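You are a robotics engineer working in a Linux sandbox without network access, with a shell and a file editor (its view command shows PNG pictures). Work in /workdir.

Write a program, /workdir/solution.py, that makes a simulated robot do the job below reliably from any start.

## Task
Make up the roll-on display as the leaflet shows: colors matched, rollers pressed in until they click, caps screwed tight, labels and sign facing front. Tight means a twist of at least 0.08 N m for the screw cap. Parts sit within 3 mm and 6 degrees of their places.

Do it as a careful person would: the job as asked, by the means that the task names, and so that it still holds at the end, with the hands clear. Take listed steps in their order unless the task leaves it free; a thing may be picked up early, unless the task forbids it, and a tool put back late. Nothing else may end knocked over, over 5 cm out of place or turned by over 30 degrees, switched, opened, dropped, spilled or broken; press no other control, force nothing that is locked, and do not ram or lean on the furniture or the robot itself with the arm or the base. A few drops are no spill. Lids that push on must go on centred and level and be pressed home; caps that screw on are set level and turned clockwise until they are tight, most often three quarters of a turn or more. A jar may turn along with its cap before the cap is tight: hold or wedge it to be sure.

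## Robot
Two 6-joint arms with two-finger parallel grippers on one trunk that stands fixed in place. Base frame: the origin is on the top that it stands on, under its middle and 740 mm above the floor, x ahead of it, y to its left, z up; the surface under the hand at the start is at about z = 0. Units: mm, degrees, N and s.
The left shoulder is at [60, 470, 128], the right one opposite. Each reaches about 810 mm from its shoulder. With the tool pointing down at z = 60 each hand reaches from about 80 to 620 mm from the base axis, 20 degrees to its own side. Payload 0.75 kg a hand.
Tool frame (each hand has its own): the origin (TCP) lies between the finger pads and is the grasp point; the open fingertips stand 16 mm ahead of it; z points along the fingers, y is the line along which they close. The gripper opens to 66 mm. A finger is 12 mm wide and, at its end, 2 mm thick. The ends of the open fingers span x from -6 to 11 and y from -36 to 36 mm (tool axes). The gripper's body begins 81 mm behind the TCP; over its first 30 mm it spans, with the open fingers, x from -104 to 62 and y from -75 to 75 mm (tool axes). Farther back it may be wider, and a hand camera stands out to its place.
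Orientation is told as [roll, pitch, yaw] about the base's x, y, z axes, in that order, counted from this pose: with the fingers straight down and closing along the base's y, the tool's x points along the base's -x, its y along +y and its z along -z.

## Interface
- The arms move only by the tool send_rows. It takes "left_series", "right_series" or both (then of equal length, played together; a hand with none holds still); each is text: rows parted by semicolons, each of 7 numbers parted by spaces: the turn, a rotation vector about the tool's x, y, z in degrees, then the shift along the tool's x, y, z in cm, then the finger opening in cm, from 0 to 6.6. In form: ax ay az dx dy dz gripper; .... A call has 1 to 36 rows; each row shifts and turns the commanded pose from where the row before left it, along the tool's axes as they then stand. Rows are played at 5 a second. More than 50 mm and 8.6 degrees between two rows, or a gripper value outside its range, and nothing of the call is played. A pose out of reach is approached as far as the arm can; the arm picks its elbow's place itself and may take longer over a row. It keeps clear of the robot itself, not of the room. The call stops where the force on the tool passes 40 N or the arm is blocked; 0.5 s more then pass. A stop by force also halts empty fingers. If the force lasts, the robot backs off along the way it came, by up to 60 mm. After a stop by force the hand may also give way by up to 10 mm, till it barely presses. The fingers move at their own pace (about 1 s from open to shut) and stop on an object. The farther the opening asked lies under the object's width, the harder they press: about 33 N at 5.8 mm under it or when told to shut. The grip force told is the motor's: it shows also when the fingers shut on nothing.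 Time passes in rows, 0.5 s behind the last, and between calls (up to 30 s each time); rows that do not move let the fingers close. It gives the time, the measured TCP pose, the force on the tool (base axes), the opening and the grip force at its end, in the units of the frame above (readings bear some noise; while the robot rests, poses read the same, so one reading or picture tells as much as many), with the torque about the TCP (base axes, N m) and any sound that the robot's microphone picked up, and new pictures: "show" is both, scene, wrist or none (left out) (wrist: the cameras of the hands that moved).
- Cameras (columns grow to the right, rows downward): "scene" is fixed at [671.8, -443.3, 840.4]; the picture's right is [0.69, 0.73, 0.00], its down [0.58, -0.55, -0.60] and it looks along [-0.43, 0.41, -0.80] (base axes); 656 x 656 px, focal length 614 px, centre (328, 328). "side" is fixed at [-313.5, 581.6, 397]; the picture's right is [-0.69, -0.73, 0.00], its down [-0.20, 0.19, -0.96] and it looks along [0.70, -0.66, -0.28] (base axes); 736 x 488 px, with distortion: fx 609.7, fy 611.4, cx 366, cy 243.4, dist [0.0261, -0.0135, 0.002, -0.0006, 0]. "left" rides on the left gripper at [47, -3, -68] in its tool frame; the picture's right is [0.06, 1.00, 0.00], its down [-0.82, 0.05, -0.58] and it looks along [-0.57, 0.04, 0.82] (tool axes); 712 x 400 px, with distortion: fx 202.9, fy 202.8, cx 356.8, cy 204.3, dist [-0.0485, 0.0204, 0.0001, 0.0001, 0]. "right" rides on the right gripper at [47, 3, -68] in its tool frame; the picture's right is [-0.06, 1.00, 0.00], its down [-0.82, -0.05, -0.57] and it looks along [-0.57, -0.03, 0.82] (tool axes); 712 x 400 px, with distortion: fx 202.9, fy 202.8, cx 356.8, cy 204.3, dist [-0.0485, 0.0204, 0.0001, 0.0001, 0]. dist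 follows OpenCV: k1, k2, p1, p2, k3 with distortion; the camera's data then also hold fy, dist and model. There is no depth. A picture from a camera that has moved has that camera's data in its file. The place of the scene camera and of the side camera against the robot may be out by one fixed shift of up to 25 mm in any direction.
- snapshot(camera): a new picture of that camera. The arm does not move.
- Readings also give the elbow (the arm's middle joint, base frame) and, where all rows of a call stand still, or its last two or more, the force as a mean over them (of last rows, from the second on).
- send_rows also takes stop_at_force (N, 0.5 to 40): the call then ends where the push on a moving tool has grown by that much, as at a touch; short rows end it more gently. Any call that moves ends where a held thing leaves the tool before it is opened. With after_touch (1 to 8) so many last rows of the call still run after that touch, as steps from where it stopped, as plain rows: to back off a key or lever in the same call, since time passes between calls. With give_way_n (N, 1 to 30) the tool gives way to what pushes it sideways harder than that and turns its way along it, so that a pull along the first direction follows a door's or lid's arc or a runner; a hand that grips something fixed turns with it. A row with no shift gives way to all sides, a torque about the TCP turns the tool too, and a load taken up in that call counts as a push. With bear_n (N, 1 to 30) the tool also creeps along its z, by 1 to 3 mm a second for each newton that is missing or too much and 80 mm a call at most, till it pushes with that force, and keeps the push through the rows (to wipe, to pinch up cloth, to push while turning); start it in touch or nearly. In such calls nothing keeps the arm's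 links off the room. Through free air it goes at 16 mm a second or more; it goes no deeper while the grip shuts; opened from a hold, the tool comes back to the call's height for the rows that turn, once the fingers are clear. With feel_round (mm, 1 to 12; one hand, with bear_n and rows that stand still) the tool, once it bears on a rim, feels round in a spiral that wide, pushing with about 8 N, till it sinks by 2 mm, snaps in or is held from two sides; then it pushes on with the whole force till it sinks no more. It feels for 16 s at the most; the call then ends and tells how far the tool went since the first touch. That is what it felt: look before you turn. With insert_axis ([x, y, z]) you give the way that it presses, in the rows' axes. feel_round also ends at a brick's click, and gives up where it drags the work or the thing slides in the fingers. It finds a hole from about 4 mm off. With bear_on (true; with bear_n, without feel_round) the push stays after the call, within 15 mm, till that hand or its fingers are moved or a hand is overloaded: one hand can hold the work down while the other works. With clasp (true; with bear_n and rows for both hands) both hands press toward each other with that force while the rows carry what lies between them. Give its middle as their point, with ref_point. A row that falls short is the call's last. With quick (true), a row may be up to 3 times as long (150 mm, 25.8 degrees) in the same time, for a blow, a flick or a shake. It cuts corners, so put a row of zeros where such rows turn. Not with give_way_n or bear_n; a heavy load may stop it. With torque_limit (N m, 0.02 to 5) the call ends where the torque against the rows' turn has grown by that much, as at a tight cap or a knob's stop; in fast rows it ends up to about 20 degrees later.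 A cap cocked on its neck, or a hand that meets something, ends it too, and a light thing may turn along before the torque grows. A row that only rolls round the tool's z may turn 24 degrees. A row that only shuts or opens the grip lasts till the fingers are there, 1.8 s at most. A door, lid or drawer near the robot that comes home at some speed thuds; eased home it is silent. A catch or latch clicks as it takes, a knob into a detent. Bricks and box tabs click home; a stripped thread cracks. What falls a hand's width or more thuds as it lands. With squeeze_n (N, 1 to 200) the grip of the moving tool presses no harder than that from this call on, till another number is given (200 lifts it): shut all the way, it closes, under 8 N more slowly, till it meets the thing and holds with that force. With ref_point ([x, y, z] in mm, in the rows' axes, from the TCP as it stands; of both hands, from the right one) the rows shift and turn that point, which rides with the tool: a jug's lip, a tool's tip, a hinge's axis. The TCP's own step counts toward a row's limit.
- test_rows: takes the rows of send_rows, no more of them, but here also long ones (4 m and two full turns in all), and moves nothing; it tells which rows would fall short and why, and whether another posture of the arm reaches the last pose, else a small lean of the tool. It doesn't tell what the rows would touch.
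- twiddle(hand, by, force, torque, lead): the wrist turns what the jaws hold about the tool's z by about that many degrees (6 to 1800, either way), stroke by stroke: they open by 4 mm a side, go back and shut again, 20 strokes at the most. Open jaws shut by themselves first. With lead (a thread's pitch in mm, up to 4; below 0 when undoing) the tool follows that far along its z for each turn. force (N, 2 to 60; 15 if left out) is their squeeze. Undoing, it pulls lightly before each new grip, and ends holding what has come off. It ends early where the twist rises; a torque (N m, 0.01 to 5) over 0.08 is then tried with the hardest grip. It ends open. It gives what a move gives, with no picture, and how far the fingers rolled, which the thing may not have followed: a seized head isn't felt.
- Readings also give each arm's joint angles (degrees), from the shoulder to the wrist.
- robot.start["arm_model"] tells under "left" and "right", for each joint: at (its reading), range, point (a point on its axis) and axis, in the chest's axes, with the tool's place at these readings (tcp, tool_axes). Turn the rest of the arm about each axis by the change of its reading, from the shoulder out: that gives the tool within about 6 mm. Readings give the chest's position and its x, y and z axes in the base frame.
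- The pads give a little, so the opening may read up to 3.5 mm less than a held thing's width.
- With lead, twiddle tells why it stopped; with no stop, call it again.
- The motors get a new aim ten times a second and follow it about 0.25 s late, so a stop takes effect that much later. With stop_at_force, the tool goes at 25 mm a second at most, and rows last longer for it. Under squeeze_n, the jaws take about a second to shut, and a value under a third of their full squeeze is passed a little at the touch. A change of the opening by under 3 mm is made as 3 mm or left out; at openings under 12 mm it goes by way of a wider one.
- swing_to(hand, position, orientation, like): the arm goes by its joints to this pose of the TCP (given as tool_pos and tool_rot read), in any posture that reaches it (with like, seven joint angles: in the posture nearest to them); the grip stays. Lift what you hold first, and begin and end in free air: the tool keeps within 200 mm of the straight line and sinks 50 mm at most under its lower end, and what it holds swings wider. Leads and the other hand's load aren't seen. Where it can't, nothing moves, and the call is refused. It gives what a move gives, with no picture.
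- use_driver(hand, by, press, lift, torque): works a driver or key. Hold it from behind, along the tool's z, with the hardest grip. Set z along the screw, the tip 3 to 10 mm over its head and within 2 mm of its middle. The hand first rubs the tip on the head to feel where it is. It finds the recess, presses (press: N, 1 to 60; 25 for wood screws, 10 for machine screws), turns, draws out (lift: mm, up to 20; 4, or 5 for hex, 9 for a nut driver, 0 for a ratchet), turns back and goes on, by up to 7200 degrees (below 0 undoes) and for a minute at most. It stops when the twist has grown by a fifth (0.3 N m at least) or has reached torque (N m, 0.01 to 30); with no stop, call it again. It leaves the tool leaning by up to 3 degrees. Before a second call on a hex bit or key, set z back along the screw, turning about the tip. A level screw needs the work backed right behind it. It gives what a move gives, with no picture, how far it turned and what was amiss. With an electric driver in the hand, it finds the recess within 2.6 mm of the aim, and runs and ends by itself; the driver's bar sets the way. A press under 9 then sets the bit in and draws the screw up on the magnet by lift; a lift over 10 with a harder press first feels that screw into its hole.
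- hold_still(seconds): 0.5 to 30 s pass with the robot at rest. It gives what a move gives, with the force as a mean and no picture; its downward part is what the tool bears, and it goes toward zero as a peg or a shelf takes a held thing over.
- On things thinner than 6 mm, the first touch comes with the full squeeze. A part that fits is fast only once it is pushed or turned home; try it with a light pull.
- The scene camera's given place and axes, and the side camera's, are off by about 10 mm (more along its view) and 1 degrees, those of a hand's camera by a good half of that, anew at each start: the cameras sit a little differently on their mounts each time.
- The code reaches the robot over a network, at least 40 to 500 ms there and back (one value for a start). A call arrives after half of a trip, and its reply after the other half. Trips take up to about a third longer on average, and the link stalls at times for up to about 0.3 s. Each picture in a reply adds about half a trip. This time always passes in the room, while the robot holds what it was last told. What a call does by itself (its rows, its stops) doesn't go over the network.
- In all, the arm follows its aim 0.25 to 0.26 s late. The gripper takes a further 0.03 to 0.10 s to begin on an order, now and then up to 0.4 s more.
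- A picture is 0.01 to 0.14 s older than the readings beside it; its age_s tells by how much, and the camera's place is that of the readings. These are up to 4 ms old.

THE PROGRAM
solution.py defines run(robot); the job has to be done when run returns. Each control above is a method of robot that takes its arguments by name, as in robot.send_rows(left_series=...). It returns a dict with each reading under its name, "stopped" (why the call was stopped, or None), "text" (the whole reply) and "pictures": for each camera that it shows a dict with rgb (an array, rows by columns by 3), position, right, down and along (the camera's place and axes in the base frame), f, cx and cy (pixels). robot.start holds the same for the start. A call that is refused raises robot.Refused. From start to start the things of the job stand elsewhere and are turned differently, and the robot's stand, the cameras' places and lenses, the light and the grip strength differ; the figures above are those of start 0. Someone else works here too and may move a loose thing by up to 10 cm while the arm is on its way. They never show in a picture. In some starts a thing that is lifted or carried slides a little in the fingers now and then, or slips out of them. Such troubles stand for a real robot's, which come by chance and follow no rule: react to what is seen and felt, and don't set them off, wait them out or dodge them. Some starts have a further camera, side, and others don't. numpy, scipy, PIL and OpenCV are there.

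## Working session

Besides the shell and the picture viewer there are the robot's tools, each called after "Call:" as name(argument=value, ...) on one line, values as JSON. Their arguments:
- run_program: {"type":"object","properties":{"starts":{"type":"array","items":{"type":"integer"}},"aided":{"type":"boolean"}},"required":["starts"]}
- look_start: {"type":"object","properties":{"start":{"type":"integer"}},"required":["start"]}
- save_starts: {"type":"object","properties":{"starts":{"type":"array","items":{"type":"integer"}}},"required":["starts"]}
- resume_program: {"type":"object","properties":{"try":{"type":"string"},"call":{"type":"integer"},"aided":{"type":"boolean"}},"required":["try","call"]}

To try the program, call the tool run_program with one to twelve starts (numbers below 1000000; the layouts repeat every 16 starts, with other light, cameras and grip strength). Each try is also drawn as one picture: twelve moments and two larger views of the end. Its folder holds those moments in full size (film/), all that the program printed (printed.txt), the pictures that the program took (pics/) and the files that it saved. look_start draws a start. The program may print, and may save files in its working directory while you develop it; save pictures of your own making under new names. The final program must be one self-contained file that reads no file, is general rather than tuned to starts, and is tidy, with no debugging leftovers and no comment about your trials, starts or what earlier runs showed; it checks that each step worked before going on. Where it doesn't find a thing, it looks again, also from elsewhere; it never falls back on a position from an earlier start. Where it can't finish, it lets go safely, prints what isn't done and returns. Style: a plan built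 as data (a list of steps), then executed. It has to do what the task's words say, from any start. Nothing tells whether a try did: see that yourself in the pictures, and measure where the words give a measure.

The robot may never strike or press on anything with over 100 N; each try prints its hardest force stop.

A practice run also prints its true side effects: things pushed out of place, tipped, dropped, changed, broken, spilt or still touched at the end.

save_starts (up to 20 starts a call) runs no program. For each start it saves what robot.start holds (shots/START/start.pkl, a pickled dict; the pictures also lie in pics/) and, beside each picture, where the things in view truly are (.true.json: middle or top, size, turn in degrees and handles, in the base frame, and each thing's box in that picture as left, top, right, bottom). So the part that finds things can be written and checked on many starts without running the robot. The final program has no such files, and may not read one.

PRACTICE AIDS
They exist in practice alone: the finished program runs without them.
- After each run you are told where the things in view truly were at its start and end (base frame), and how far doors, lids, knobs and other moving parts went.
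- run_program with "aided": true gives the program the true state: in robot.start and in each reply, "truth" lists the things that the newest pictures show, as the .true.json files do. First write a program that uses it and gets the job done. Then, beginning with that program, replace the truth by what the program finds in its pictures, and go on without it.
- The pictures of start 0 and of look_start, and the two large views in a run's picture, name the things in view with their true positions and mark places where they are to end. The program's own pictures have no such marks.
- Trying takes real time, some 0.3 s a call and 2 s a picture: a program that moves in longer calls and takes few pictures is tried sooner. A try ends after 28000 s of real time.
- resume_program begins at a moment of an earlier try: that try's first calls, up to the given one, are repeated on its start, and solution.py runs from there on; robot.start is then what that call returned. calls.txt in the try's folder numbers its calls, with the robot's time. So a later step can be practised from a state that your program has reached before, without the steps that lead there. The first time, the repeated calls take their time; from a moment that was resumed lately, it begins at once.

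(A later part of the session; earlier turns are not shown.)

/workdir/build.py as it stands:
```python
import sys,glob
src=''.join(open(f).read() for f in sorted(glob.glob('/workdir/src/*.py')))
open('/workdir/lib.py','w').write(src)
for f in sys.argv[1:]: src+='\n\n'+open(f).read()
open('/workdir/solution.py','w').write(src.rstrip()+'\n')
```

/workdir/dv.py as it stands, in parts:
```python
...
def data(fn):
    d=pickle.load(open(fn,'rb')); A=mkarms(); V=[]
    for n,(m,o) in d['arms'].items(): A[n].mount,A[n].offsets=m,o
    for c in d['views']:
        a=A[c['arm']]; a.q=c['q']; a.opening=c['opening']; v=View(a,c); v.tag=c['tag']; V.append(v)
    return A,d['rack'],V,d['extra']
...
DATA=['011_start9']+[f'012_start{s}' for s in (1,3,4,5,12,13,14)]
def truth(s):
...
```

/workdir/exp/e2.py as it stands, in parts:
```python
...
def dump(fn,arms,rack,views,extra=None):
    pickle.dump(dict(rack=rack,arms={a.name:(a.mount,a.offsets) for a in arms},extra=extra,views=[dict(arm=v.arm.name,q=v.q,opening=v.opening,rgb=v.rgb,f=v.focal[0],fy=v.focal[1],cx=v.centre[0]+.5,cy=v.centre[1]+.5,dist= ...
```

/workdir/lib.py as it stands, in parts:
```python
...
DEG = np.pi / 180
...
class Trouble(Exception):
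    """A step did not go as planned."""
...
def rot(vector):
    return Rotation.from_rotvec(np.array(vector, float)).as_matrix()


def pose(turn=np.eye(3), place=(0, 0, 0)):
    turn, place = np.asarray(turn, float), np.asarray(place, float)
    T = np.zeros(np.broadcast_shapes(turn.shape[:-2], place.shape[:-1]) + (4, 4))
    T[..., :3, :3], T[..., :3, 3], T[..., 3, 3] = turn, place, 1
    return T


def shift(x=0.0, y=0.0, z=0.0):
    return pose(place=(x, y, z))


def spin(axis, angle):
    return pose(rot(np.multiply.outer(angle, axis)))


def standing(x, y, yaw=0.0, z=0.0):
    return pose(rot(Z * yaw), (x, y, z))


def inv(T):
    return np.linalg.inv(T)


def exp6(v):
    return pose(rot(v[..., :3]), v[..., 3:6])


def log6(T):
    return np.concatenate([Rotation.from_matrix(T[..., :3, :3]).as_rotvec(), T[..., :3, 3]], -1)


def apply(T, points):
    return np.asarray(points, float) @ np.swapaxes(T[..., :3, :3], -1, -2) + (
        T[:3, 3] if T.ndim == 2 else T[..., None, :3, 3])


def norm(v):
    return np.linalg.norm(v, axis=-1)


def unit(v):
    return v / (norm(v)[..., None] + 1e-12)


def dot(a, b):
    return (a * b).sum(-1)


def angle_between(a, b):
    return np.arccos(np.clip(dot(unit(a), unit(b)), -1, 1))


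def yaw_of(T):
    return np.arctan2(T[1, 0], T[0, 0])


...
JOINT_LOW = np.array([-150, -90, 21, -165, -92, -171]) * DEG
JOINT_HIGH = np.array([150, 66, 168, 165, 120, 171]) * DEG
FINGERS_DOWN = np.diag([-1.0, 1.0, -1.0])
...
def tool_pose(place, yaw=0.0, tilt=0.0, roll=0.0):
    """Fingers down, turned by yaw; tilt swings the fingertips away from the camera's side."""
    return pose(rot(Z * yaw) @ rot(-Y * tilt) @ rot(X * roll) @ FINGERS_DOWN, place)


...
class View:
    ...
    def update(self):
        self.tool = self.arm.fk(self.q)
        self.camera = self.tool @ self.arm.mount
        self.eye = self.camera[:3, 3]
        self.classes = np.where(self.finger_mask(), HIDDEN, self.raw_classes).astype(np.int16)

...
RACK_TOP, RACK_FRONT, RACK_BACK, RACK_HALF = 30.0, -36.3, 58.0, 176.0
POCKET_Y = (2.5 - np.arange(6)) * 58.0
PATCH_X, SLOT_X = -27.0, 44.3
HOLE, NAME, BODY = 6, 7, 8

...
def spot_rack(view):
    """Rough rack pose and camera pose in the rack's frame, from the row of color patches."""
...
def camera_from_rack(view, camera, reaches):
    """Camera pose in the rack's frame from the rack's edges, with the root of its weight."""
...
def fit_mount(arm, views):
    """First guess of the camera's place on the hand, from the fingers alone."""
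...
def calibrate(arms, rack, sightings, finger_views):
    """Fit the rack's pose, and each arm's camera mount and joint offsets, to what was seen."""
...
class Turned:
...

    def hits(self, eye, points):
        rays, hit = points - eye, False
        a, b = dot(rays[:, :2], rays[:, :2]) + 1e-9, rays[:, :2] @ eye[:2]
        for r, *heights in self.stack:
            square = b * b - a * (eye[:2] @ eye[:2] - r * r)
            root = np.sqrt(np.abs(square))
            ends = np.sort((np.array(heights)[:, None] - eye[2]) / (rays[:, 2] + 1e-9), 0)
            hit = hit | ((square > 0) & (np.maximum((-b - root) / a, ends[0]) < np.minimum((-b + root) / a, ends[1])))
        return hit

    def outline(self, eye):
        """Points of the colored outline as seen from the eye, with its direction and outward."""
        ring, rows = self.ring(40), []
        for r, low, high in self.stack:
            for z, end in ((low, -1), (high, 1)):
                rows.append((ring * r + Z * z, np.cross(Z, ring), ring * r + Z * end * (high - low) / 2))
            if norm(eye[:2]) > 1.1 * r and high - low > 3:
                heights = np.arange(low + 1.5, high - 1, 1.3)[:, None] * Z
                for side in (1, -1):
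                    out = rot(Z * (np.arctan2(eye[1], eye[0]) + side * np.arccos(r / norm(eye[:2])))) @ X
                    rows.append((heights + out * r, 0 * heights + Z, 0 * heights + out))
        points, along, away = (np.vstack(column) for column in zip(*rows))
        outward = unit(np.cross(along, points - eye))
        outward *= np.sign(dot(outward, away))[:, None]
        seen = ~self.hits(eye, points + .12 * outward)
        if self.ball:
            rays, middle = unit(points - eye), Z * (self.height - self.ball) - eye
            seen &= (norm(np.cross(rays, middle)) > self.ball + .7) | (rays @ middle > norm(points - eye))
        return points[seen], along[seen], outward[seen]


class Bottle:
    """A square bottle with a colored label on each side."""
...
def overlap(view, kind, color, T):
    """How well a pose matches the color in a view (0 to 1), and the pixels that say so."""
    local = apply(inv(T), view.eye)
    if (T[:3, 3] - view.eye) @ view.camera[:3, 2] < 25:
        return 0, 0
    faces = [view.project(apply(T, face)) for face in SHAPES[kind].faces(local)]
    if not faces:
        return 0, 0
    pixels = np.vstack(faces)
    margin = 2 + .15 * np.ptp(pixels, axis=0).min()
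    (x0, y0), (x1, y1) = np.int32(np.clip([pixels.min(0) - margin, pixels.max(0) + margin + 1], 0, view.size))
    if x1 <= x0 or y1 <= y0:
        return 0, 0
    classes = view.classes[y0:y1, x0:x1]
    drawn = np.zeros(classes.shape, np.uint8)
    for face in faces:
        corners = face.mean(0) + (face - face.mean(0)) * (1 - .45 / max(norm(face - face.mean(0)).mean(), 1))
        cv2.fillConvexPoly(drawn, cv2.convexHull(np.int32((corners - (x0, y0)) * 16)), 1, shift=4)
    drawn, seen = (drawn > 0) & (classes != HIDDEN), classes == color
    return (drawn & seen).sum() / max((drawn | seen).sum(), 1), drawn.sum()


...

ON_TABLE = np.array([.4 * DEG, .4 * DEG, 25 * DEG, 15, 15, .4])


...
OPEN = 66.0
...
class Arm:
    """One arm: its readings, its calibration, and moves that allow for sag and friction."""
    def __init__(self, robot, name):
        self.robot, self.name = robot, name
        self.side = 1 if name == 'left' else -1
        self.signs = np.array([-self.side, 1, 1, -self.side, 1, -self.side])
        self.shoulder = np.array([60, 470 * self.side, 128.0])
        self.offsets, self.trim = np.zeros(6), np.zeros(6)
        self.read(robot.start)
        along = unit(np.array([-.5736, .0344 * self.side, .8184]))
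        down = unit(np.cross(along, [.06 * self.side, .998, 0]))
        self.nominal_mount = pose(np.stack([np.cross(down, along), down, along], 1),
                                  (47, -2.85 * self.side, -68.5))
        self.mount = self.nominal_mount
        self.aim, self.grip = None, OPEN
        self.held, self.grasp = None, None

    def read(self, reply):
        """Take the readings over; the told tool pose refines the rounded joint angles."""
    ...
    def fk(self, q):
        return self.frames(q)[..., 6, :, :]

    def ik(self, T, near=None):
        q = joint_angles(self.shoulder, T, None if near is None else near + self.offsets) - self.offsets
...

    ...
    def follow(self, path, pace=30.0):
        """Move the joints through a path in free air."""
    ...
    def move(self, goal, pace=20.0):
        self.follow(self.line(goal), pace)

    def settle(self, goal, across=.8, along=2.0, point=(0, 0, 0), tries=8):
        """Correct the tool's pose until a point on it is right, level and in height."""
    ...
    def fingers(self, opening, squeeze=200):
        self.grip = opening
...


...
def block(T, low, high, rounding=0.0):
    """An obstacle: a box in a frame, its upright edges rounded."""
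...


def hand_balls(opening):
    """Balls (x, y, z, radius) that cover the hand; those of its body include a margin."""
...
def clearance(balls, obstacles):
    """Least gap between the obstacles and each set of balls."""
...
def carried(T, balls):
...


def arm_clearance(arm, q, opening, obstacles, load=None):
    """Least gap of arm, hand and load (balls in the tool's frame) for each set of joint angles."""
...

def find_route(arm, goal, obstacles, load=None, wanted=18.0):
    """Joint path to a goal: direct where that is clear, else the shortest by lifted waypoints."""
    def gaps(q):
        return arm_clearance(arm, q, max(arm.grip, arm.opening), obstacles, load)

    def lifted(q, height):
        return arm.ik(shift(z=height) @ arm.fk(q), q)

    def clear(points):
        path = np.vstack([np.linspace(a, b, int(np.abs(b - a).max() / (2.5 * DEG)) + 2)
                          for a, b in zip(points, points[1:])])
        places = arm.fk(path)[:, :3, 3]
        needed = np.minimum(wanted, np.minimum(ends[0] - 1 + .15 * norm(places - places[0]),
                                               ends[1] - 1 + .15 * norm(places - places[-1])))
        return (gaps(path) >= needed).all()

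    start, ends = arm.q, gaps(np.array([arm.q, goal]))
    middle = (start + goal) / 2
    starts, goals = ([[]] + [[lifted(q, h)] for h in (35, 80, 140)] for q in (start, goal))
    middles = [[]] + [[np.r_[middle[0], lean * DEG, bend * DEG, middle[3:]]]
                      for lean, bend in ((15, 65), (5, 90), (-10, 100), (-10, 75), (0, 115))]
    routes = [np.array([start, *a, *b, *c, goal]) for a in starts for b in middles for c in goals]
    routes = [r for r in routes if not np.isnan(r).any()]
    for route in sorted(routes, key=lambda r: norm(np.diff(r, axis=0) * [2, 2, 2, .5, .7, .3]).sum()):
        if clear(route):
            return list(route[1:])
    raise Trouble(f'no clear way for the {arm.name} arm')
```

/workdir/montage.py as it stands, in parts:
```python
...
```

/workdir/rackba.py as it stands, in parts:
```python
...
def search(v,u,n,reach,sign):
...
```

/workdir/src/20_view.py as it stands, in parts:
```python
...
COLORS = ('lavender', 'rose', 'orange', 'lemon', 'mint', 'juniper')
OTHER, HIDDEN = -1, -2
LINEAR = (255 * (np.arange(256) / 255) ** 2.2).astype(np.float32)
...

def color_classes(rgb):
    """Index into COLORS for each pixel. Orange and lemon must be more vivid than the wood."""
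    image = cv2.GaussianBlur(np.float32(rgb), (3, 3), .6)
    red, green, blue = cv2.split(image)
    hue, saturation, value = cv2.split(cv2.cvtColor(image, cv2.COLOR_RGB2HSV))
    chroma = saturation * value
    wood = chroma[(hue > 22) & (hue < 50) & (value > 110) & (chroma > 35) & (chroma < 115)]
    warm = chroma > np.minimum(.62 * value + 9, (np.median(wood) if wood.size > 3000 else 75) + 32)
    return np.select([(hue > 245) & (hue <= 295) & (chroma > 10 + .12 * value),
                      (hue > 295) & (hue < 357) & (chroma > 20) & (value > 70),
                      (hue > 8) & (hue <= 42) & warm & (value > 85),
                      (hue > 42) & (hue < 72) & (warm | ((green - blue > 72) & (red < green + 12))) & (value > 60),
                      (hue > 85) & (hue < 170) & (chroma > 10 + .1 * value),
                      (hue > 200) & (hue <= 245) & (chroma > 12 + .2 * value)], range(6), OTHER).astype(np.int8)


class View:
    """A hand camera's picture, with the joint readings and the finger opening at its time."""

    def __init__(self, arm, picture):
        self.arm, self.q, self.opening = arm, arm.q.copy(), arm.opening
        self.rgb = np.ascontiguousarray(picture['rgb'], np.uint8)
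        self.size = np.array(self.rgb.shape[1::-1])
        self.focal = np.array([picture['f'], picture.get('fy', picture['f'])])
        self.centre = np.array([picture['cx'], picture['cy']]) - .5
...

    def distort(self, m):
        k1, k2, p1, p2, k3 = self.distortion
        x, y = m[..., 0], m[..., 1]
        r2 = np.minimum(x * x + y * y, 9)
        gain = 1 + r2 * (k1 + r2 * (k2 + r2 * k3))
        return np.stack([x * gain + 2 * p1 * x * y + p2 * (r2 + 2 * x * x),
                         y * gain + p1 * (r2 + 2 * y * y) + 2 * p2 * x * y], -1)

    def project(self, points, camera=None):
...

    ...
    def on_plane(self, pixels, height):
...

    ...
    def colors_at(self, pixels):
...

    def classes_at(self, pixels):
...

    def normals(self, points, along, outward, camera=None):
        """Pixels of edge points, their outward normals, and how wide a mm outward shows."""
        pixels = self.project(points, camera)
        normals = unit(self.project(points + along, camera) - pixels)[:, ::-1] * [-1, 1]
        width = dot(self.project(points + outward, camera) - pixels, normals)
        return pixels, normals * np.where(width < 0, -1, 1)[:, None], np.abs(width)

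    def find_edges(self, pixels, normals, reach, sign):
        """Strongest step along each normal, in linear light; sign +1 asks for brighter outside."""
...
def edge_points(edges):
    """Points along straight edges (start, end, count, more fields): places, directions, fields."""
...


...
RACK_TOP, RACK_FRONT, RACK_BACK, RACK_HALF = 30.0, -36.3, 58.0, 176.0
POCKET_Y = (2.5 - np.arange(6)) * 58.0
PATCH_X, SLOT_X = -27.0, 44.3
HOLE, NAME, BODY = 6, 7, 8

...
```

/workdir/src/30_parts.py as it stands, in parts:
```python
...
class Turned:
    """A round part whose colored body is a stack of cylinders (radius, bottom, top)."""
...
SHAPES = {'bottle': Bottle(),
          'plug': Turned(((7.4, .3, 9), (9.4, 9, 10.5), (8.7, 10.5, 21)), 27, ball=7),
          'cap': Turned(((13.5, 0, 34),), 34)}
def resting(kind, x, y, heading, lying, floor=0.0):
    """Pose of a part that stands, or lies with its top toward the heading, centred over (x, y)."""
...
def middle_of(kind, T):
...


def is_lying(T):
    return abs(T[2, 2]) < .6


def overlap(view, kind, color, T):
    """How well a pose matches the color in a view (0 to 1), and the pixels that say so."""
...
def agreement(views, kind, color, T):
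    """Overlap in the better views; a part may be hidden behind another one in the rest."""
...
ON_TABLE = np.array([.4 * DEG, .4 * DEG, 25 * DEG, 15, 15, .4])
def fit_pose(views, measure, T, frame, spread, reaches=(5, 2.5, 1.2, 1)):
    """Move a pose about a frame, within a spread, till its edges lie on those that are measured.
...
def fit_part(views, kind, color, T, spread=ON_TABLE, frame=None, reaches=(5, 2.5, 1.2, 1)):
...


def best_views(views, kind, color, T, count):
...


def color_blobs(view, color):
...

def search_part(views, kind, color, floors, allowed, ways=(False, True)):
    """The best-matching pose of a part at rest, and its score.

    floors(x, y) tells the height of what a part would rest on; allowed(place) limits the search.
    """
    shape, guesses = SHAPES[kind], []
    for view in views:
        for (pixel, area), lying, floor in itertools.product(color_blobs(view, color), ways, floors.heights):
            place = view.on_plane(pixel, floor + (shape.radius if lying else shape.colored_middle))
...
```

View /workdir/v/m1.png

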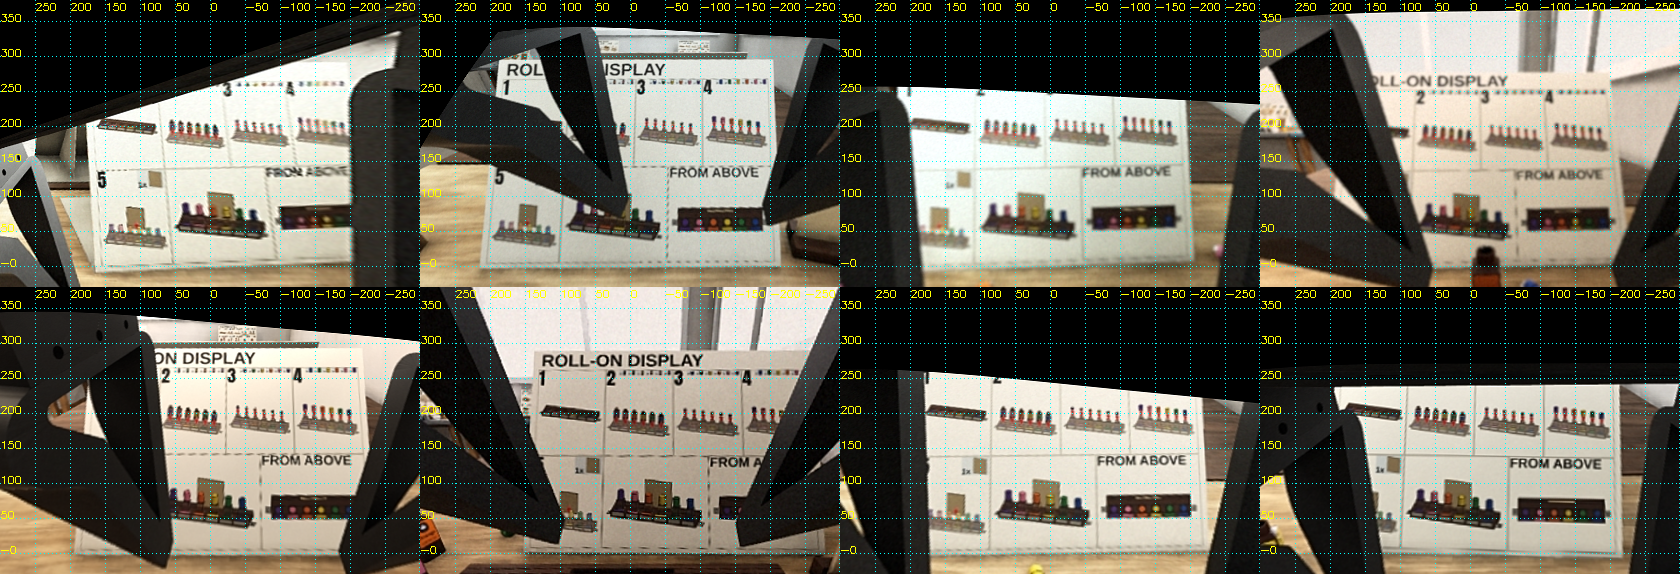

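```bash
cd /workdir && python3 - <<'E'
import re
s=open('src/20_view.py').read()
a=s.index('def color_classes'); b=s.index('class View')
s=s[:a]+'''def color_classes(rgb):
    """For each pixel an index into COLORS, or DARK, PALE or OTHER, judged against the wood."""
    image = cv2.GaussianBlur(np.float32(rgb), (3, 3), .6)
    red, green, blue = cv2.split(image)
    hue, saturation, value = cv2.split(cv2.cvtColor(image, cv2.COLOR_RGB2HSV))
    chroma = saturation * value
    wood = (hue > 22) & (hue < 50) & (value > 110) & (chroma > 35) & (chroma < 115) & (saturation > .27)
    wood_chroma, wood_value = (np.median(chroma[wood]), np.median(value[wood])) if wood.sum() > 3000 else (75, 165)
    warm = chroma > np.minimum(.62 * value + 9, wood_chroma + 32)
    return np.select([(hue > 245) & (hue <= 295) & (chroma > 10 + .12 * value),
                      (hue > 295) & (hue < 357) & (chroma > 20) & (value > 70),
                      (hue > 8) & (hue <= 42) & warm & (value > 85),
                      (hue > 42) & (hue < 72) & (warm | ((green - blue > 72) & (red < green + 12))) & (value > 60),
                      (hue > 85) & (hue < 170) & (chroma > 10 + .1 * value),
                      (hue > 200) & (hue <= 245) & (chroma > 12 + .2 * value),
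                      value < .45 * wood_value,
                      saturation < .6 * wood_chroma / wood_value], range(8), OTHER).astype(np.int8)


'''+s[b:]
s=s.replace("OTHER, HIDDEN = -1, -2","DARK, PALE, OTHER, HIDDEN = 6, 7, -1, -2")
s=s.replace("HOLE, NAME, BODY = 6, 7, 8","HOLE, NAME, BODY = 10, 11, 12")
s=s.replace('''    def distort(self, m):''','''    def hide(self, corners, color):
        """Count a color as unseen within the outline of some points."""
        if ((corners - self.eye) @ self.camera[:3, 2]).min() > 15:
            mask = np.zeros(self.classes.shape, np.uint8)
            cv2.fillConvexPoly(mask, cv2.convexHull(np.int32(np.clip(self.project(corners), -3000, 3000))), 1)
            self.classes[(mask > 0) & (self.classes == color)] = HIDDEN

    def distort(self, m):''')
s=s.replace('''    def normals(self, points''','''    def classes_of(self, points):
        ahead = (points - self.eye) @ self.camera[:3, 2] > 20
        return np.where(ahead, self.classes_at(self.project(points)), HIDDEN)

    def normals(self, points''')
open('src/20_view.py','w').write(s)

s=open('src/30_parts.py').read()
a=s.index('def search_part')
s=s[:a]+'''def guess_poses(views, kind, color, floor_at, floors):
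    """Rough poses at rest (score, pose, lying, floor) for the blobs of a color, the best first."""
    shape, guesses = SHAPES[kind], []
    for view in views:
        for (pixel, area), lying, floor in itertools.product(color_blobs(view, color), (False, True), floors):
            place = view.on_plane(pixel, floor + (shape.radius if lying else shape.colored_middle))
            if kind == 'bottle':
                place += unit((place - view.eye) * [1, 1, 0]) * (-8 if lying else 12)
            if floor_at(place) == floor and norm(place - view.eye) < 560:
                T = resting(kind, *place[:2], np.arctan2(*(place - view.eye)[1::-1]), lying, floor)
                score, pixels = overlap(view, kind, color, T)
                if score > .15 and .3 < area / pixels < 2.5:
                    guesses.append((np.sqrt(area) * score, T, lying, floor))
    rough = []
    for _, T, lying, floor in sorted(guesses, key=lambda g: -g[0]):
        if not any(lying == way and norm(T[:3, 3] - other[:3, 3]) < 9 for _, other, way, _ in rough):
            rough.append((agreement(views, kind, color, T), T, lying, floor))
    return sorted(rough, key=lambda g: -g[0])


def search_part(views, kind, color, floor_at, floors):
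    """Poses at rest that match the views, as (score, pose), the best first.

    floor_at(place) is the height that a part would rest on there, one of floors, or None.
    """
    found, tried = [], []
    for rough, T, lying, floor in guess_poses(views, kind, color, floor_at, floors):
        place = middle_of(kind, T)
        if len(tried) > 7 or rough < .12:
            break
        if sum(way == lying and norm(place - other) < 25 for other, way in tried) > 1:
            continue
        tried.append((place, lying))
        near = best_views(views, kind, color, T, 4)
        headings = np.arange(0, 360 if lying else 90 if kind == 'bottle' else 1, 22.5) * DEG
        options = sorted((resting(kind, *place[:2], heading, lying, floor) for heading in headings),
                         key=lambda option: -agreement(near, kind, color, option))
        for option in options[:2 if lying else 1]:
            option = fit_part(near, kind, color, option)[0]
            if abs(middle_of(kind, option)[2] - place[2]) < 6:
                found.append((agreement(views, kind, color, option), option))
    return sorted(found, key=lambda f: -f[0])


def logo_shares(views, color, T):
    """For each side of a bottle, how much of the logo's spot is not colored; NaN if unseen."""
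    bottle, shares = SHAPES['bottle'], np.full(4, np.nan)
    spot = np.array([(-15.1, y, bottle.logo + z) for y in range(-4, 5) for z in range(-4, 5)], float)
    rim = np.array([(-15.1, y, z) for y in (-10.5, -9, 9, 10.5) for z in np.arange(43, 54, 1.5)])
    for k, side in enumerate(T @ bottle.sides):
        seen = []
        for view in views:
            eye = apply(inv(side), view.eye) - spot.mean(0)
            inner, outer = view.classes_of(apply(side, spot)), view.classes_of(apply(side, rim))
            size = -eye[0] / dot(eye, eye) * 13 * view.focal[0]
            if -unit(eye)[0] > .25 and size > 3.5 and (outer == color).mean() > .7 and (inner != HIDDEN).all():
                seen.append((size ** 2, (inner != color).mean()))
        if seen:
            shares[k] = np.average([share for _, share in seen], weights=[weight for weight, _ in seen])
    return shares


def end_evidence(views, kind, color, T):
    """Above 0 where a lying plug's ball, or a lying cap's closed end, is at the top of its pose."""
    total = 0.0
    for view, (sign, way) in itertools.product(views, ((1, T), (-1, turned_over(kind, T)))):
        eye = apply(inv(way), view.eye)
        size = min(view.focal[0] / norm(eye), 1.6) ** 2
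        if kind == 'plug' and unit(eye - Z * 24)[2] > -.35:
            classes = view.classes_of(apply(way, np.vstack([Turned.ring(8) * r + Z * 24.5 for r in (1, 2.5)])))
            total += sign * size * (np.isin(classes, (DARK, PALE)).mean() - (classes == color).mean())
        elif kind == 'cap' and unit(eye)[2] < -.35:
            disc = apply(way, np.vstack([Turned.ring(16) * r for r in (3, 6, 9)]))
            rim = apply(way, Turned.ring(24) * 12.4)
            if (view.classes_of(rim) == color).mean() > .6 and (view.classes_of(disc) != HIDDEN).all():
                inner, outer = (view.colors_at(view.project(p)).max(1) for p in (disc, rim))
                total += sign * size * np.clip((.8 - np.percentile(inner, 35) / np.median(outer)) / .15, -1, 1)
    return total
'''
s=s.replace('''def is_lying(T):''','''def turned_over(kind, T):
    """The pose with the ends of the colored body swapped."""
    return T @ shift(z=2 * SHAPES[kind].colored_middle) @ spin(X, np.pi)


def is_lying(T):''')
open('src/30_parts.py','w').write(s)
E
cat > src/35_fixtures.py <<'E'


# ---------------------------------------------------------------------------- sign, holder and leaflet

SIGN_BOX = np.array([(-3, -55, 0), (3, 55, 140.0)])
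HOLDER_BOX = np.array([(-24, -60, 0), (24, 60, 24.0)])
SIGN_LOGO, LOGO_RADIUS, SIGN_FOOT = np.array([-3, 0, 123.0]), 12.5, 6.0
LEAFLET_LEAN, LEAFLET_HALF, LEAFLET_LENGTH = 25 * DEG, 210.0, 300.0


def class_share(views, points, wanted, farthest=520):
    """For each point, the share of the views that show it in a class."""
    classes = np.array([np.where(norm(points - view.eye) < farthest, view.classes_of(points), HIDDEN)
                        for view in views])
    return (classes == wanted).sum(0) / ((classes != HIDDEN).sum(0) + .5)


def level_grid(xs, ys, z):
    return np.stack(np.broadcast_arrays(xs[:, None], ys, z), -1).astype(float)


def box_outline(box, eye, spacing=4.0):
    """Points of a box's outline as seen from the eye, with its direction and outward."""
    edges, axes = [], np.eye(3)
    for a, (i, j) in itertools.product(range(3), itertools.product((0, 1), repeat=2)):
        b, c = (a + 1) % 3, (a + 2) % 3
        shown = [(eye[k] - box[side, k]) * (2 * side - 1) > 0 for k, side in ((b, i), (c, j))]
        if shown[0] != shown[1]:
            start, end = (axes[a] * box[k, a] + axes[b] * box[i, b] + axes[c] * box[j, c] for k in (0, 1))
            outward = unit(np.cross(axes[a], start - eye))
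            edges.append((start, end, int(norm(end - start) / spacing) + 1,
                          outward * np.sign(outward @ (start - box.mean(0)))))
    return edge_points(edges)


def measure_steps(view, T, edges, reach, dark):
    """Edges found within reach mm: of a dark thing on lighter ground, or of a light plate."""
    points, along, outward = edges
    pixels, normals, width = view.normals(points, along, outward, inv(T) @ view.camera)
    found, strength = view.find_edges(pixels, normals, np.clip(reach * np.median(width), 2, 25), int(dark))
    inner, outer = view.classes_at(found - 2 * normals), view.classes_at(found + 2.5 * normals)
    good = ((inner == DARK) & (outer != DARK) if dark else inner == OTHER) & (outer != HIDDEN) & (strength > 9)
    good &= view.classes_of(apply(T, points)) != HIDDEN
    return points[good], found[good], normals[good]


def measure_holder(view, T, reach):
    eye = apply(inv(T), view.eye)
    near_half = HOLDER_BOX.copy()
    near_half[int(eye[0] < 0), 0] = 4 * np.sign(eye[0])
    return measure_steps(view, T, box_outline(near_half, eye), reach, True)


def measure_sign(view, T, reach):
    eye = apply(inv(T), view.eye)
    seen = [measure_steps(view, T, box_outline(SIGN_BOX, eye), min(reach, 4), False)]
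    if unit(eye - SIGN_LOGO)[0] < -.3:
        ring = Turned.ring(40)[:, [2, 0, 1]]
        seen.append(measure_steps(view, T, (SIGN_LOGO + LOGO_RADIUS * ring, np.cross(X, ring), ring), reach, True))
    return [np.vstack(column) for column in zip(*seen)]


def logo_contrast(views, T):
    """Near 1 where the views show the sign's dark logo on its light front."""
    ring = Turned.ring(20)[:, [2, 0, 1]]
    facing = [view for view in views if unit(apply(inv(T), view.eye) - SIGN_LOGO)[0] < -.3]
    scores = [0.0]
    for view in facing:
        inner, outer = (view.classes_of(apply(T, SIGN_LOGO + r * ring)) for r in (10, 15))
        scores.append((inner == DARK).mean() + (outer == OTHER).mean() - 1)
    return max(scores)


def fit_sign(views, T, spread, frame):
    return fit_pose(views, measure_sign, T, frame, spread, (8, 4, 2, 1.2))[0]


def find_holder(views, free):
    """Pose of the sign's holder, its front as the sign's; None if it isn't seen.

    free(points) tells where it may stand.
    """
    cell, xs, ys = 4.0, np.arange(0, 680, 4.0), np.arange(-620, 620, 4.0)
    grid = level_grid(xs, ys, HOLDER_BOX[1, 2])
    dark = np.float32(class_share(views, grid, DARK))
    offsets, options = level_grid(*[np.arange(-22, 23) * cell] * 2, 0), []
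    for yaw in np.arange(-90, 90, 6) * DEG:
        across, along = np.abs(offsets @ rot(Z * yaw)).transpose(2, 0, 1)[:2]
        inner = (across < 10) & (along < 58)
        outer = (across < 50) & (along < 84) & ((across > 36) | (along > 68))
        match = cv2.filter2D(dark, -1, np.float32(inner / inner.sum() - outer / outer.sum())) * free(grid)
        options.append((match.max(), standing(*grid.reshape(-1, 3)[match.argmax(), :2], yaw)))
    match, T = max(options, key=lambda option: option[0])
    near = sorted((view for view in views if view.classes_of(T[None, :3, 3] + 24 * Z)[0] == DARK),
                  key=lambda view: norm(view.eye - T[:3, 3]))[:5]
    best = (.45, None)
    for side, turn in itertools.product((-14, 14), (0, np.pi)) if match > .4 and near else ():
        holder = T @ shift(x=side) @ spin(Z, turn)
        holder = fit_pose(near, measure_holder, holder, holder, ON_TABLE * [1, 1, 1, 1, 1, 4], (10, 5, 2, 1.5))[0]
        sign = holder @ shift(z=SIGN_FOOT)
        for view in near:
            score = logo_contrast([view], fit_sign([view], sign, np.array([.02, .03, .03, 3, 3, 2]), sign))
            best = max(best, (score, holder), key=lambda option: option[0])
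    return best[1]


def find_leaflet(views, rack):
    """Frame in the middle of the leaflet's lower edge; None if it isn't seen."""
    xs, ys = np.arange(RACK_BACK + 6, 330, 2.0), np.arange(-460, 460, 4.0)
    pale = np.float32(class_share(views, apply(rack, level_grid(xs, ys, 0)), PALE))
    behind = cv2.blur(pale, (int(2 * LEAFLET_HALF / 4), 9), anchor=(-1, 0), borderType=cv2.BORDER_CONSTANT)
    step = behind[9:] - behind[:-9]
    i, j = np.unravel_index(step.argmax(), step.shape)
    return rack @ shift(xs[i + 9], ys[j]) if step.max() > .25 else None
E
cat > c3.py <<'E'
from dv import *
import time,sys
res={}
for run in DATA:
    A,rack,V,_=data(f'runs/{run}/data.pkl'); s=int(run.split('start')[1]); tr=truth(s); t0=time.time(); out=[]; res[run]={}
    def floor_at(p):
        x,y,_=apply(inv(rack),p)
        if not(0<p[0]<620 and abs(p[1])<560): return None
        if not(RACK_FRONT<x<RACK_BACK and abs(y)<RACK_HALF): return 0
        return 8 if abs(x)<16 and abs(POCKET_Y-y).min()<16 else 30
    for v in V:
        for c,y in enumerate(POCKET_Y): v.hide(apply(rack,[(PATCH_X+a,y+b,30) for a in(-10,10) for b in(-25,25)]),c)
    L=find_leaflet(V,rack); H=find_holder(V,lambda p:(np.abs(apply(inv(rack),p)[...,:2]-[10,0])>[55,185]).any(-1)&(p[...,0]>200)&(p[...,0]<600))
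    t=[t for t in tr if 'sign' in t['name']][0]
    print(run,'leaf',(inv(rack)@L)[:2,3],'holder',None if H is None else (H[:3,3]-t['centre']+[0,0,76],round(yaw_of(H)/DEG-90-t['yaw'],1)),round(time.time()-t0,1))
    if len(sys.argv)>1: continue
    for c in range(6):
        F=[search_part(V,kind,c,floor_at,(0,8,30))+[(0.2,None)] for kind in SHAPES]
        def ok(ch): 
            m=[middle_of(k,T) for k,(s,T) in zip(SHAPES,ch) if T is not None]
            return all(norm((a-b)[:2])>20 for a,b in itertools.combinations(m,2))
        ch=max((ch for ch in itertools.product(*F) if ok(ch)),key=lambda ch:sum(x[0] for x in ch))
        for kind,(sc,T) in zip(SHAPES,ch):
            if T is None: out.append(f'{kind}{c} NONE'); continue
            m=middle_of(kind,T); res[run][kind,c]=T
            t=min((t for t in tr if kind in t['name'] and(kind!='bottle' or COLORS[c] in t['name'])),key=lambda t:norm(m-t['centre'])); e=m-t['centre']; ex=''
            if kind=='bottle':
                sh=logo_shares(V,c,T); k=int(round(((t['yaw']+90-yaw_of(T)/DEG)%360)/90))%4
                ex=' '+','.join('-' if np.isnan(x) else f'{x*9:.0f}' for x in np.roll(sh,-k))
            elif is_lying(T): ex=f' e{end_evidence(V,kind,c,T):.1f}'
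            if norm(e)<12 and is_lying(T)!=(t['tilt']>45): ex+=' WAY'
            out.append(f"{kind[0]}{c}{'L' if is_lying(T) else ''} {sc:.2f}"+('' if norm(e)<12 else f' ??{m.round()}')+ex)
    print('  ',round(time.time()-t0,1),'|'.join(out))
if len(sys.argv)==1: pickle.dump(res,open('c3.pkl','wb'))
E
python3 build.py && python3 c3.py
```

```text
011_start9 leaf [164. -40.] holder (array([-3.34, -6.99, -1.73]), np.float64(-0.7)) 0.8
   13.7 b0 0.77 -,0,0,0|p0L 0.71 e-0.7|c0 0.85|b1 0.75 7,0,-,-|p1L 0.40 ??[553. 135.  10.] e0.6|c1 0.83|b2 0.78 9,0,0,0|p2L 0.66 e1.6|c2L 0.85 e-0.1|b3 0.81 5,0,-,-|p3L 0.74 e3.6|c3L 0.66 e0.0|b4 0.80 5,-,-,0|p4L 0.71 e0.9|c4 0.86 ??[ 280. -351.   16.]|b5 0.85 -,0,0,-|p5L 0.62 ??[ 187. -275.    9.] e-1.6|c5 0.78 ??[ 355. -475.   17.]
012_start1 leaf [148.   0.] holder (array([ 3.94,  1.35, -0.73]), np.float64(0.1)) 0.7
   14.7 b0 0.86 8,0,0,0|p0L 0.62 e-0.7|c0 0.83|b1 0.72 9,-,0,0|p1L 0.73 e0.7|c1 0.75|b2 0.82 -,0,-,-|p2 0.65 WAY|c2L 0.71 e0.5|b3 0.87 -,0,0,-|p3L 0.84 e1.1|c3 0.86|b4 0.80 -,0,0,-|p4L 0.83 e2.2|c4 0.85 ??[ 375. -270.   17.]|b5 0.82 -,-,-,0|p5L 0.78 ??[ 118. -193.    8.] e-0.4|c5 0.80 ??[ 321. -307.   16.]
012_start3 leaf [146.   4.] holder (array([0.8 , 2.95, 0.69]), np.float64(0.4)) 0.7
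   12.8 b0 0.81 5,0,0,-|p0L 0.69 e0.7|c0 0.85|b1 0.71 6,-,-,-|p1L 0.48 e0.6|c1L 0.68 e0.3|b2 0.80 6,0,-,-|p2L 0.73 e-1.1|c2L 0.76 e0.5|b3 0.64 8,-,-,-|p3L 0.80 e2.3|c3 0.88|b4 0.80 -,0,0,-|p4L 0.74 e-0.7|c4L 0.85 ??[ 377. -344.   13.] e-0.4|b5 0.81 -,0,0,-|p5L 0.61 ??[ 285. -265.    8.] e-0.0|c5 0.79 ??[ 316. -434.   16.]
012_start4 leaf [162. -16.] holder None 0.7
   13.9 b0 0.85 -,0,0,0|p0L 0.71 e-3.1|c0 0.43|b1 0.79 9,-,-,0|p1L 0.77 e1.7|c1 0.79|b2 0.70 8,-,0,0|p2L 0.72 e2.0|c2L 0.78 e0.0|b3 0.74 -,0,-,-|p3L 0.81 e0.7|c3 0.68|b4 0.80 -,-,0,-|p4L 0.75 e-0.5|c4 0.85 ??[ 178. -277.   16.]|b5 0.87 -,-,-,0|p5L 0.59 ??[ 406. -160.   10.] e-1.5|c5 0.74 ??[ 313. -447.   19.]
012_start5 leaf [174. -24.] holder (array([4.86, 4.14, 1.08]), np.float64(0.0)) 0.7
   12.7 b0 0.80 7,0,0,-|p0L 0.68 e-0.0|c0 0.79|b1 0.69 7,0,-,0|p1L 0.56 e-0.9|c1L 0.85 e0.0|b2 0.75 8,0,0,-|p2L 0.79 e1.6|c2 0.89|b3 0.64 9,-,-,0|p3L 0.82 e1.5|c3 0.73|b4 0.83 6,0,-,-|p4L 0.73 e0.0|c4 0.85 ??[ 301. -352.   16.]|b5 0.74 6,0,0,-|p5 0.62 ??[ 289. -271.   13.]|c5L 0.80 ??[ 343. -292.   12.] e0.0
012_start12 leaf [116. -60.] holder (array([ 5.87, -1.38, -1.36]), np.float64(0.1)) 0.7
   13.6 b0 0.85 -,0,-,-|p0L 0.74 e1.8|c0 0.78|b1 0.75 7,0,-,0|p1L 0.68 e2.3|c1 0.83|b2 0.77 8,-,-,0|p2L 0.86 e1.8|c2L 0.85 e0.6|b3 0.83 8,-,-,0|p3L 0.72 e-1.2|c3 0.82|b4 0.78 -,-,0,-|p4L 0.63 e-1.1|c4L 0.81 ??[ 355. -256.   13.] e0.0|b5 0.72 5,-,-,-|p5L 0.80 ??[336. 150.   9.] e3.7|c5L 0.79 ??[ 206. -349.   12.] e0.0
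012_start13 leaf [164. -16.] holder (array([8.15, 2.73, 0.37]), np.float64(-0.3)) 0.6
   13.1 b0 0.81 -,-,-,0|p0L 0.82 e-0.1|c0L 0.75 e0.0|b1 0.77 6,-,-,-|p1L 0.82 e-0.2|c1 0.78|b2 0.79 -,-,0,0|p2L 0.83 e0.5|c2L 0.90 e-0.5|b3 0.68 7,0,0,0|p3L 0.76 e0.9|c3L 0.73 e0.0|b4 0.77 -,-,0,0|p4L 0.76 e0.6|c4 0.84 ??[ 265. -298.   16.]|b5 0.72 -,-,0,0|p5L 0.78 ??[336. 117.   9.] e2.5|c5 0.74 ??[ 306. -387.   17.]
012_start14 leaf [152.  -8.] holder (array([ 0.98,  3.05, -1.28]), np.float64(0.5)) 0.7
   13.3 b0 0.83 -,-,0,0|p0L 0.57 e0.2|c0 0.80|b1 0.83 5,0,-,-|p1L 0.83 e1.4|c1L 0.86 e0.0|b2 0.81 -,0,0,0|p2L 0.52 e0.1|c2L 0.77 e0.4|b3 0.87 -,-,0,0|p3L 0.82 e2.3|c3 0.89|b4 0.82 -,-,-,0|p4L 0.57 e-2.7|c4 0.85 ??[ 301. -357.   15.]|b5 0.80 6,-,-,0|p5L 0.79 ??[ 212. -388.    8.] e0.5|c5 0.83 ??[ 346. -467.   16.]
```

```bash
cd /workdir && python3 - <<'E'
s=open('src/30_parts.py').read()
s=s.replace('''    def hits(self, eye, points):''','''    def covers(self, eye):
        """What is not colored and lies in front of the colored body."""
        if not self.ball or eye[2] < self.height - self.ball:
            return []
        return [np.vstack([self.ring(10) * self.ball * np.cos(a) + Z * (self.height - self.ball * (1 - np.sin(a)))
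                           for a in (.2, .7, 1.2)])]

    def hits(self, eye, points):''')
s=s.replace('''    def outline(self, eye):
        points, along, outward = self.edges''','''    def covers(self, eye):
        return []

    def outline(self, eye):
        points, along, outward = self.edges''')
s=s.replace('''    for face in faces:
        corners = face.mean(0) + (face - face.mean(0)) * (1 - .45 / max(norm(face - face.mean(0)).mean(), 1))
        cv2.fillConvexPoly(drawn, cv2.convexHull(np.int32((corners - (x0, y0)) * 16)), 1, shift=4)
''','''    covers = [view.project(apply(T, cover)) for cover in SHAPES[kind].covers(local)]
    for k, face in enumerate(faces + covers):
        corners = face.mean(0) + (face - face.mean(0)) * (1 - .45 / max(norm(face - face.mean(0)).mean(), 1))
        cv2.fillConvexPoly(drawn, cv2.convexHull(np.int32((corners - (x0, y0)) * 16)), int(k < len(faces)), shift=4)
''')
a=s.index('def guess_poses'); b=s.index('def logo_shares')
s=s[:a]+'''def open_views(views, kind, T, ground):
    """The views in which the ground doesn't hide a part."""
    point = apply(T, Z * (SHAPES[kind].colored_middle + 8 * (not is_lying(T))))
    eyes = np.array([view.eye for view in views])
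    rays = point + unit(eyes - point)[:, None] * np.arange(3, 60, 3.0)[:, None]
    return [view for view, free in zip(views, (ground(rays) < rays[..., 2]).all(1)) if free]


def guess_poses(views, kind, color, ground, allowed):
    """Rough poses at rest (score, pose, lying, floor) for the blobs of a color, the best first."""
    shape, guesses = SHAPES[kind], []
    for view in views:
        for (pixel, area), lying, floor in itertools.product(color_blobs(view, color), (False, True), FLOORS):
            place = view.on_plane(pixel, floor + (shape.radius if lying else shape.colored_middle))
            if kind == 'bottle':
                place += unit((place - view.eye) * [1, 1, 0]) * (-8 if lying else 12)
            if norm(place - view.eye) < 560 and ground(place) == floor and allowed(place):
                T = resting(kind, *place[:2], np.arctan2(*(place - view.eye)[1::-1]), lying, floor)
                score, pixels = overlap(view, kind, color, T)
                if score > .15 and .3 < area / pixels < 2.5:
                    guesses.append((np.sqrt(area) * score, T, lying, floor))
    rough = []
    for _, T, lying, floor in sorted(guesses, key=lambda g: -g[0]):
        if not any(lying == way and norm(T[:3, 3] - other[:3, 3]) < 9 for _, other, way, _ in rough):
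            rough.append((agreement(open_views(views, kind, T, ground), kind, color, T), T, lying, floor))
    return sorted(rough, key=lambda g: -g[0])


def search_part(views, kind, color, ground, allowed, spread=ON_TABLE):
    """Poses at rest that match the views, as (score, pose), the best first.

    ground(points) is the height of what a part would rest on; allowed(place) limits the search.
    """
    found, tried = [], []
    for rough, T, lying, floor in guess_poses(views, kind, color, ground, allowed):
        place = middle_of(kind, T)
        if len(tried) > 7 or rough < .12:
            break
        if sum(way == lying and norm(place - other) < 25 for other, way in tried) > 1:
            continue
        tried.append((place, lying))
        shown = open_views(views, kind, T, ground)
        near = best_views(shown, kind, color, T, 4)
        headings = np.arange(0, 360 if lying else 90 if kind == 'bottle' else 1, 22.5) * DEG
        options = sorted((resting(kind, *place[:2], heading, lying, floor) for heading in headings),
                         key=lambda option: -agreement(near, kind, color, option))
        for option in options[:3 if lying else 1]:
            option = fit_part(near, kind, color, option, spread)[0]
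            if abs(middle_of(kind, option)[2] - place[2]) < 7:
                found.append((agreement(shown, kind, color, option), option))
    return sorted(found, key=lambda f: -f[0])


'''+s[b:]
open('src/30_parts.py','w').write(s)

s=open('src/20_view.py').read()
s=s.replace("PATCH_X, SLOT_X = -27.0, 44.3\n","PATCH_X, SLOT_X, STRIP_X = -27.0, 44.3, -126.0\nPOCKET_FLOOR, POCKET_HALF, STRIP_TOP = 8.0, 16.0, 12.0\nFLOORS = (0.0, POCKET_FLOOR, STRIP_TOP, RACK_TOP)\n")
open('src/20_view.py','w').write(s)

s=open('src/35_fixtures.py').read()
a=s.index("    match, T = max(options"); b=s.index("def find_leaflet")
s=s[:a]+'''    match, T = max(options, key=lambda option: option[0])
    near = sorted((view for view in views if view.classes_of(T[None, :3, 3] + 24 * Z)[0] == DARK),
                  key=lambda view: norm(view.eye - T[:3, 3]))[:5]
    if match < .4 or not near:
        return None
    behind = np.mean([apply(inv(T), view.eye)[0] for view in near]) > 0
    T = T @ spin(Z, np.pi * behind) @ shift(x=14)
    return fit_pose(near, measure_holder, T, T, ON_TABLE * [1, 1, 1, 1, 1, 4], (10, 5, 2, 1.5))[0]


'''+s[b:]
s=s.replace("Pose of the sign's holder, its front as the sign's;","Pose of the sign's holder, its front toward the views;")
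open('src/35_fixtures.py','w').write(s)

s=open('src/50_room.py').read()
a=s.index("def find_route")
s=s[:a]+'''def find_route(arm, goal, obstacles, risks=(), load=None, level=None):
    """Joint path to a goal: direct where that is clear, else the shortest by lifted waypoints.

    It also leaves out the risks where it can. level is a tool direction that is to stay upright.
    """
    def lifted(q, height):
        return arm.ik(shift(z=height) @ arm.fk(q), q)

    def between(height, out):
        middle = (arm.q + goal) / 2
        T = arm.fk(middle)
        if level is not None:
            up = T[:3, :3] @ level
            T[:3, :3] = rot(unit(np.cross(up, Z)) * angle_between(up, Z)) @ T[:3, :3]
        T[:3, 3] = (arm.shoulder + (T[:3, 3] - arm.shoulder) * out) * [1, 1, 0] + height * Z
        return arm.ik(T, middle)

    def clear(points, things, wanted, slope):
        path = np.vstack([np.linspace(a, b, int(np.abs(b - a).max() / (2.5 * DEG)) + 2)
                          for a, b in zip(points, points[1:])])
        tools = arm.fk(path)
        if level is not None and (tools[:, 2, :3] @ level).min() < np.cos(25 * DEG):
            return False
        gaps = arm_clearance(arm, path, max(arm.grip, arm.opening), things, load)
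        ramps = [gaps[k] - 1 + slope * norm(tools[:, :3, 3] - tools[k, :3, 3]) for k in (0, -1)]
        return (gaps >= np.minimum(wanted, np.minimum(*ramps))).all()

    starts, goals = ([[]] + [[lifted(q, h)] for h in (35, 80, 140)] for q in (arm.q, goal))
    middles = [[]] + [[between(height, out)] for height in (170, 240, 310) for out in (1, .8)]
    routes = [np.array([arm.q, *a, *b, *c, goal]) for a in starts for b in middles for c in goals]
    routes = sorted((r for r in routes if not np.isnan(r).any()),
                    key=lambda r: norm(np.diff(r, axis=0) * [2, 2, 2, .5, .7, .3]).sum())
    for risks, wanted, slope in ((list(risks), 18, .15), ([], 18, .15), ([], 9, .04)):
        for route in routes:
            if (not risks or clear(route, risks, 5, .1)) and clear(route, obstacles, wanted, slope):
                return list(route[1:])
    raise Trouble(f'no clear way for the {arm.name} arm')
'''
open('src/50_room.py','w').write(s)
E
cat > src/60_scene.py <<'E'


# ---------------------------------------------------------------------------- the workplace

BOXES = {'bottle': (((-15, -15, 0), (15, 15, 64), 2), ((-10, -10, 64), (10, 10, 76), 10)),
         'plug': (((-9.4, -9.4, 0), (9.4, 9.4, 27), 9.4),),
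         'cap': (((-13.5, -13.5, 0), (13.5, 13.5, 34), 13.5),),
         'sign': ((*SIGN_BOX, 0),)}
SURVEY = ((410, 380, 12, 25), (280, 380, 0, 45), (140, 210, -10, 66), (150, 40, -10, 66),
          (280, 130, 0, 66), (410, 130, 12, 66))
SECOND_SURVEY = ((340, 470, 10, 66), (470, 260, 15, 66), (330, 230, 0, 66), (160, 300, -20, 66),
                 (70, 170, -20, 66), (250, 20, 0, 66), (400, 20, 20, 66))
RACK_VIEWS = ((0, 90, 150, 0, 0, 0), (-10, 80, 160, -70, 0, 0), (-70, 40, 170, 0, 30, 0),
              (-40, 90, 170, -60, 30, 0), (-120, 40, 140, -45, 50, 0), (-20, 150, 180, -20, 0, -25),
              (-20, 100, 170, 0, 0, 20), (-30, 130, 170, 170, -15, 0))


class Part:
    """A part of the display, and what is known about it."""

    def __init__(self, kind, color=None):
        self.kind, self.color = kind, color
        self.name = kind if color is None else f'{COLORS[color]} {kind}'
        self.pose, self.views = None, []
        self.missed, self.seated = True, False

    @property
    def middle(self):
        return apply(self.pose, Z * BOXES[self.kind][-1][1][2] / 2)

    def blocks(self, T=None):
        return [block(self.pose if T is None else T, *box) for box in BOXES[self.kind]]

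    def balls(self):
        if self.kind == 'sign':
            return np.array([(0, y, z, 6.0) for y in np.linspace(-51, 51, 8) for z in np.linspace(4, 136, 9)])
        radius = SHAPES[self.kind].radius + 3 * (self.kind == 'bottle')
        heights = np.linspace(radius * .8, SHAPES[self.kind].height - radius * .8, 4)
        return np.array([(0, 0, z, radius) for z in heights])


class Workplace:
    """The arms and everything on the table: finds things, and moves the arms clear of them."""

    def __init__(self, robot):
        self.robot, self.arms = robot, [Arm(robot, name) for name in ('left', 'right')]
        self.rack = self.leaflet = self.holder = None
        self.parts = {(kind, color): Part(kind, color) for kind in SHAPES for color in range(6)}
        self.sign, self.calibrated = Part('sign'), False

    def everything(self):
        return [*self.parts.values(), self.sign]

    def lying_about(self):
        held = [arm.held for arm in self.arms]
        return [part for part in self.everything() if part.pose is not None and part not in held]

    def ground(self, points):
        x, y = np.moveaxis(apply(inv(self.rack), points)[..., :2], -1, 0)
        pocket = (np.abs(x) < POCKET_HALF) & (np.abs(y[..., None] - POCKET_Y).min(-1) < POCKET_HALF)
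        return np.select([pocket, (x > RACK_FRONT) & (x < RACK_BACK) & (np.abs(y) < RACK_HALF),
                          (np.abs(x - STRIP_X) < 20) & (np.abs(y) < 153)], [POCKET_FLOOR, RACK_TOP, STRIP_TOP], 0.0)

    def fixtures(self):
        origin = pose()
        things = [block(origin, (-500, -900, -100), (900, 900, 0)), block(origin, (-500, -900, 0), (900, -615, 900)),
                  block(origin, (-70, -55, 0), (55, 55, 900), 50)]
        margin = 0 if self.calibrated else 30
        if not self.calibrated:
            things.append(block(origin, (40, -560, 0), (620, 560, 90 if self.holder is not None else 160)))
        if self.leaflet is None:
            leaflet, half = standing(410 if self.rack is None else self.rack[0, 3] + 100, -60), 330
        else:
            leaflet, half = self.leaflet, LEAFLET_HALF + 12 + margin
        things.append(block(leaflet @ spin(Y, LEAFLET_LEAN), (-5 - margin, -half, -20), (120, half, LEAFLET_LENGTH + 5)))
        if self.holder is not None:
            things.append(block(self.holder, *HOLDER_BOX))
            if not self.calibrated:
                things.append(block(self.holder, (-35, -85, 0), (35, 85, 160)))
        if self.calibrated:
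            ends = np.r_[RACK_HALF, np.c_[POCKET_Y + POCKET_HALF, POCKET_Y - POCKET_HALF].ravel(), -RACK_HALF]
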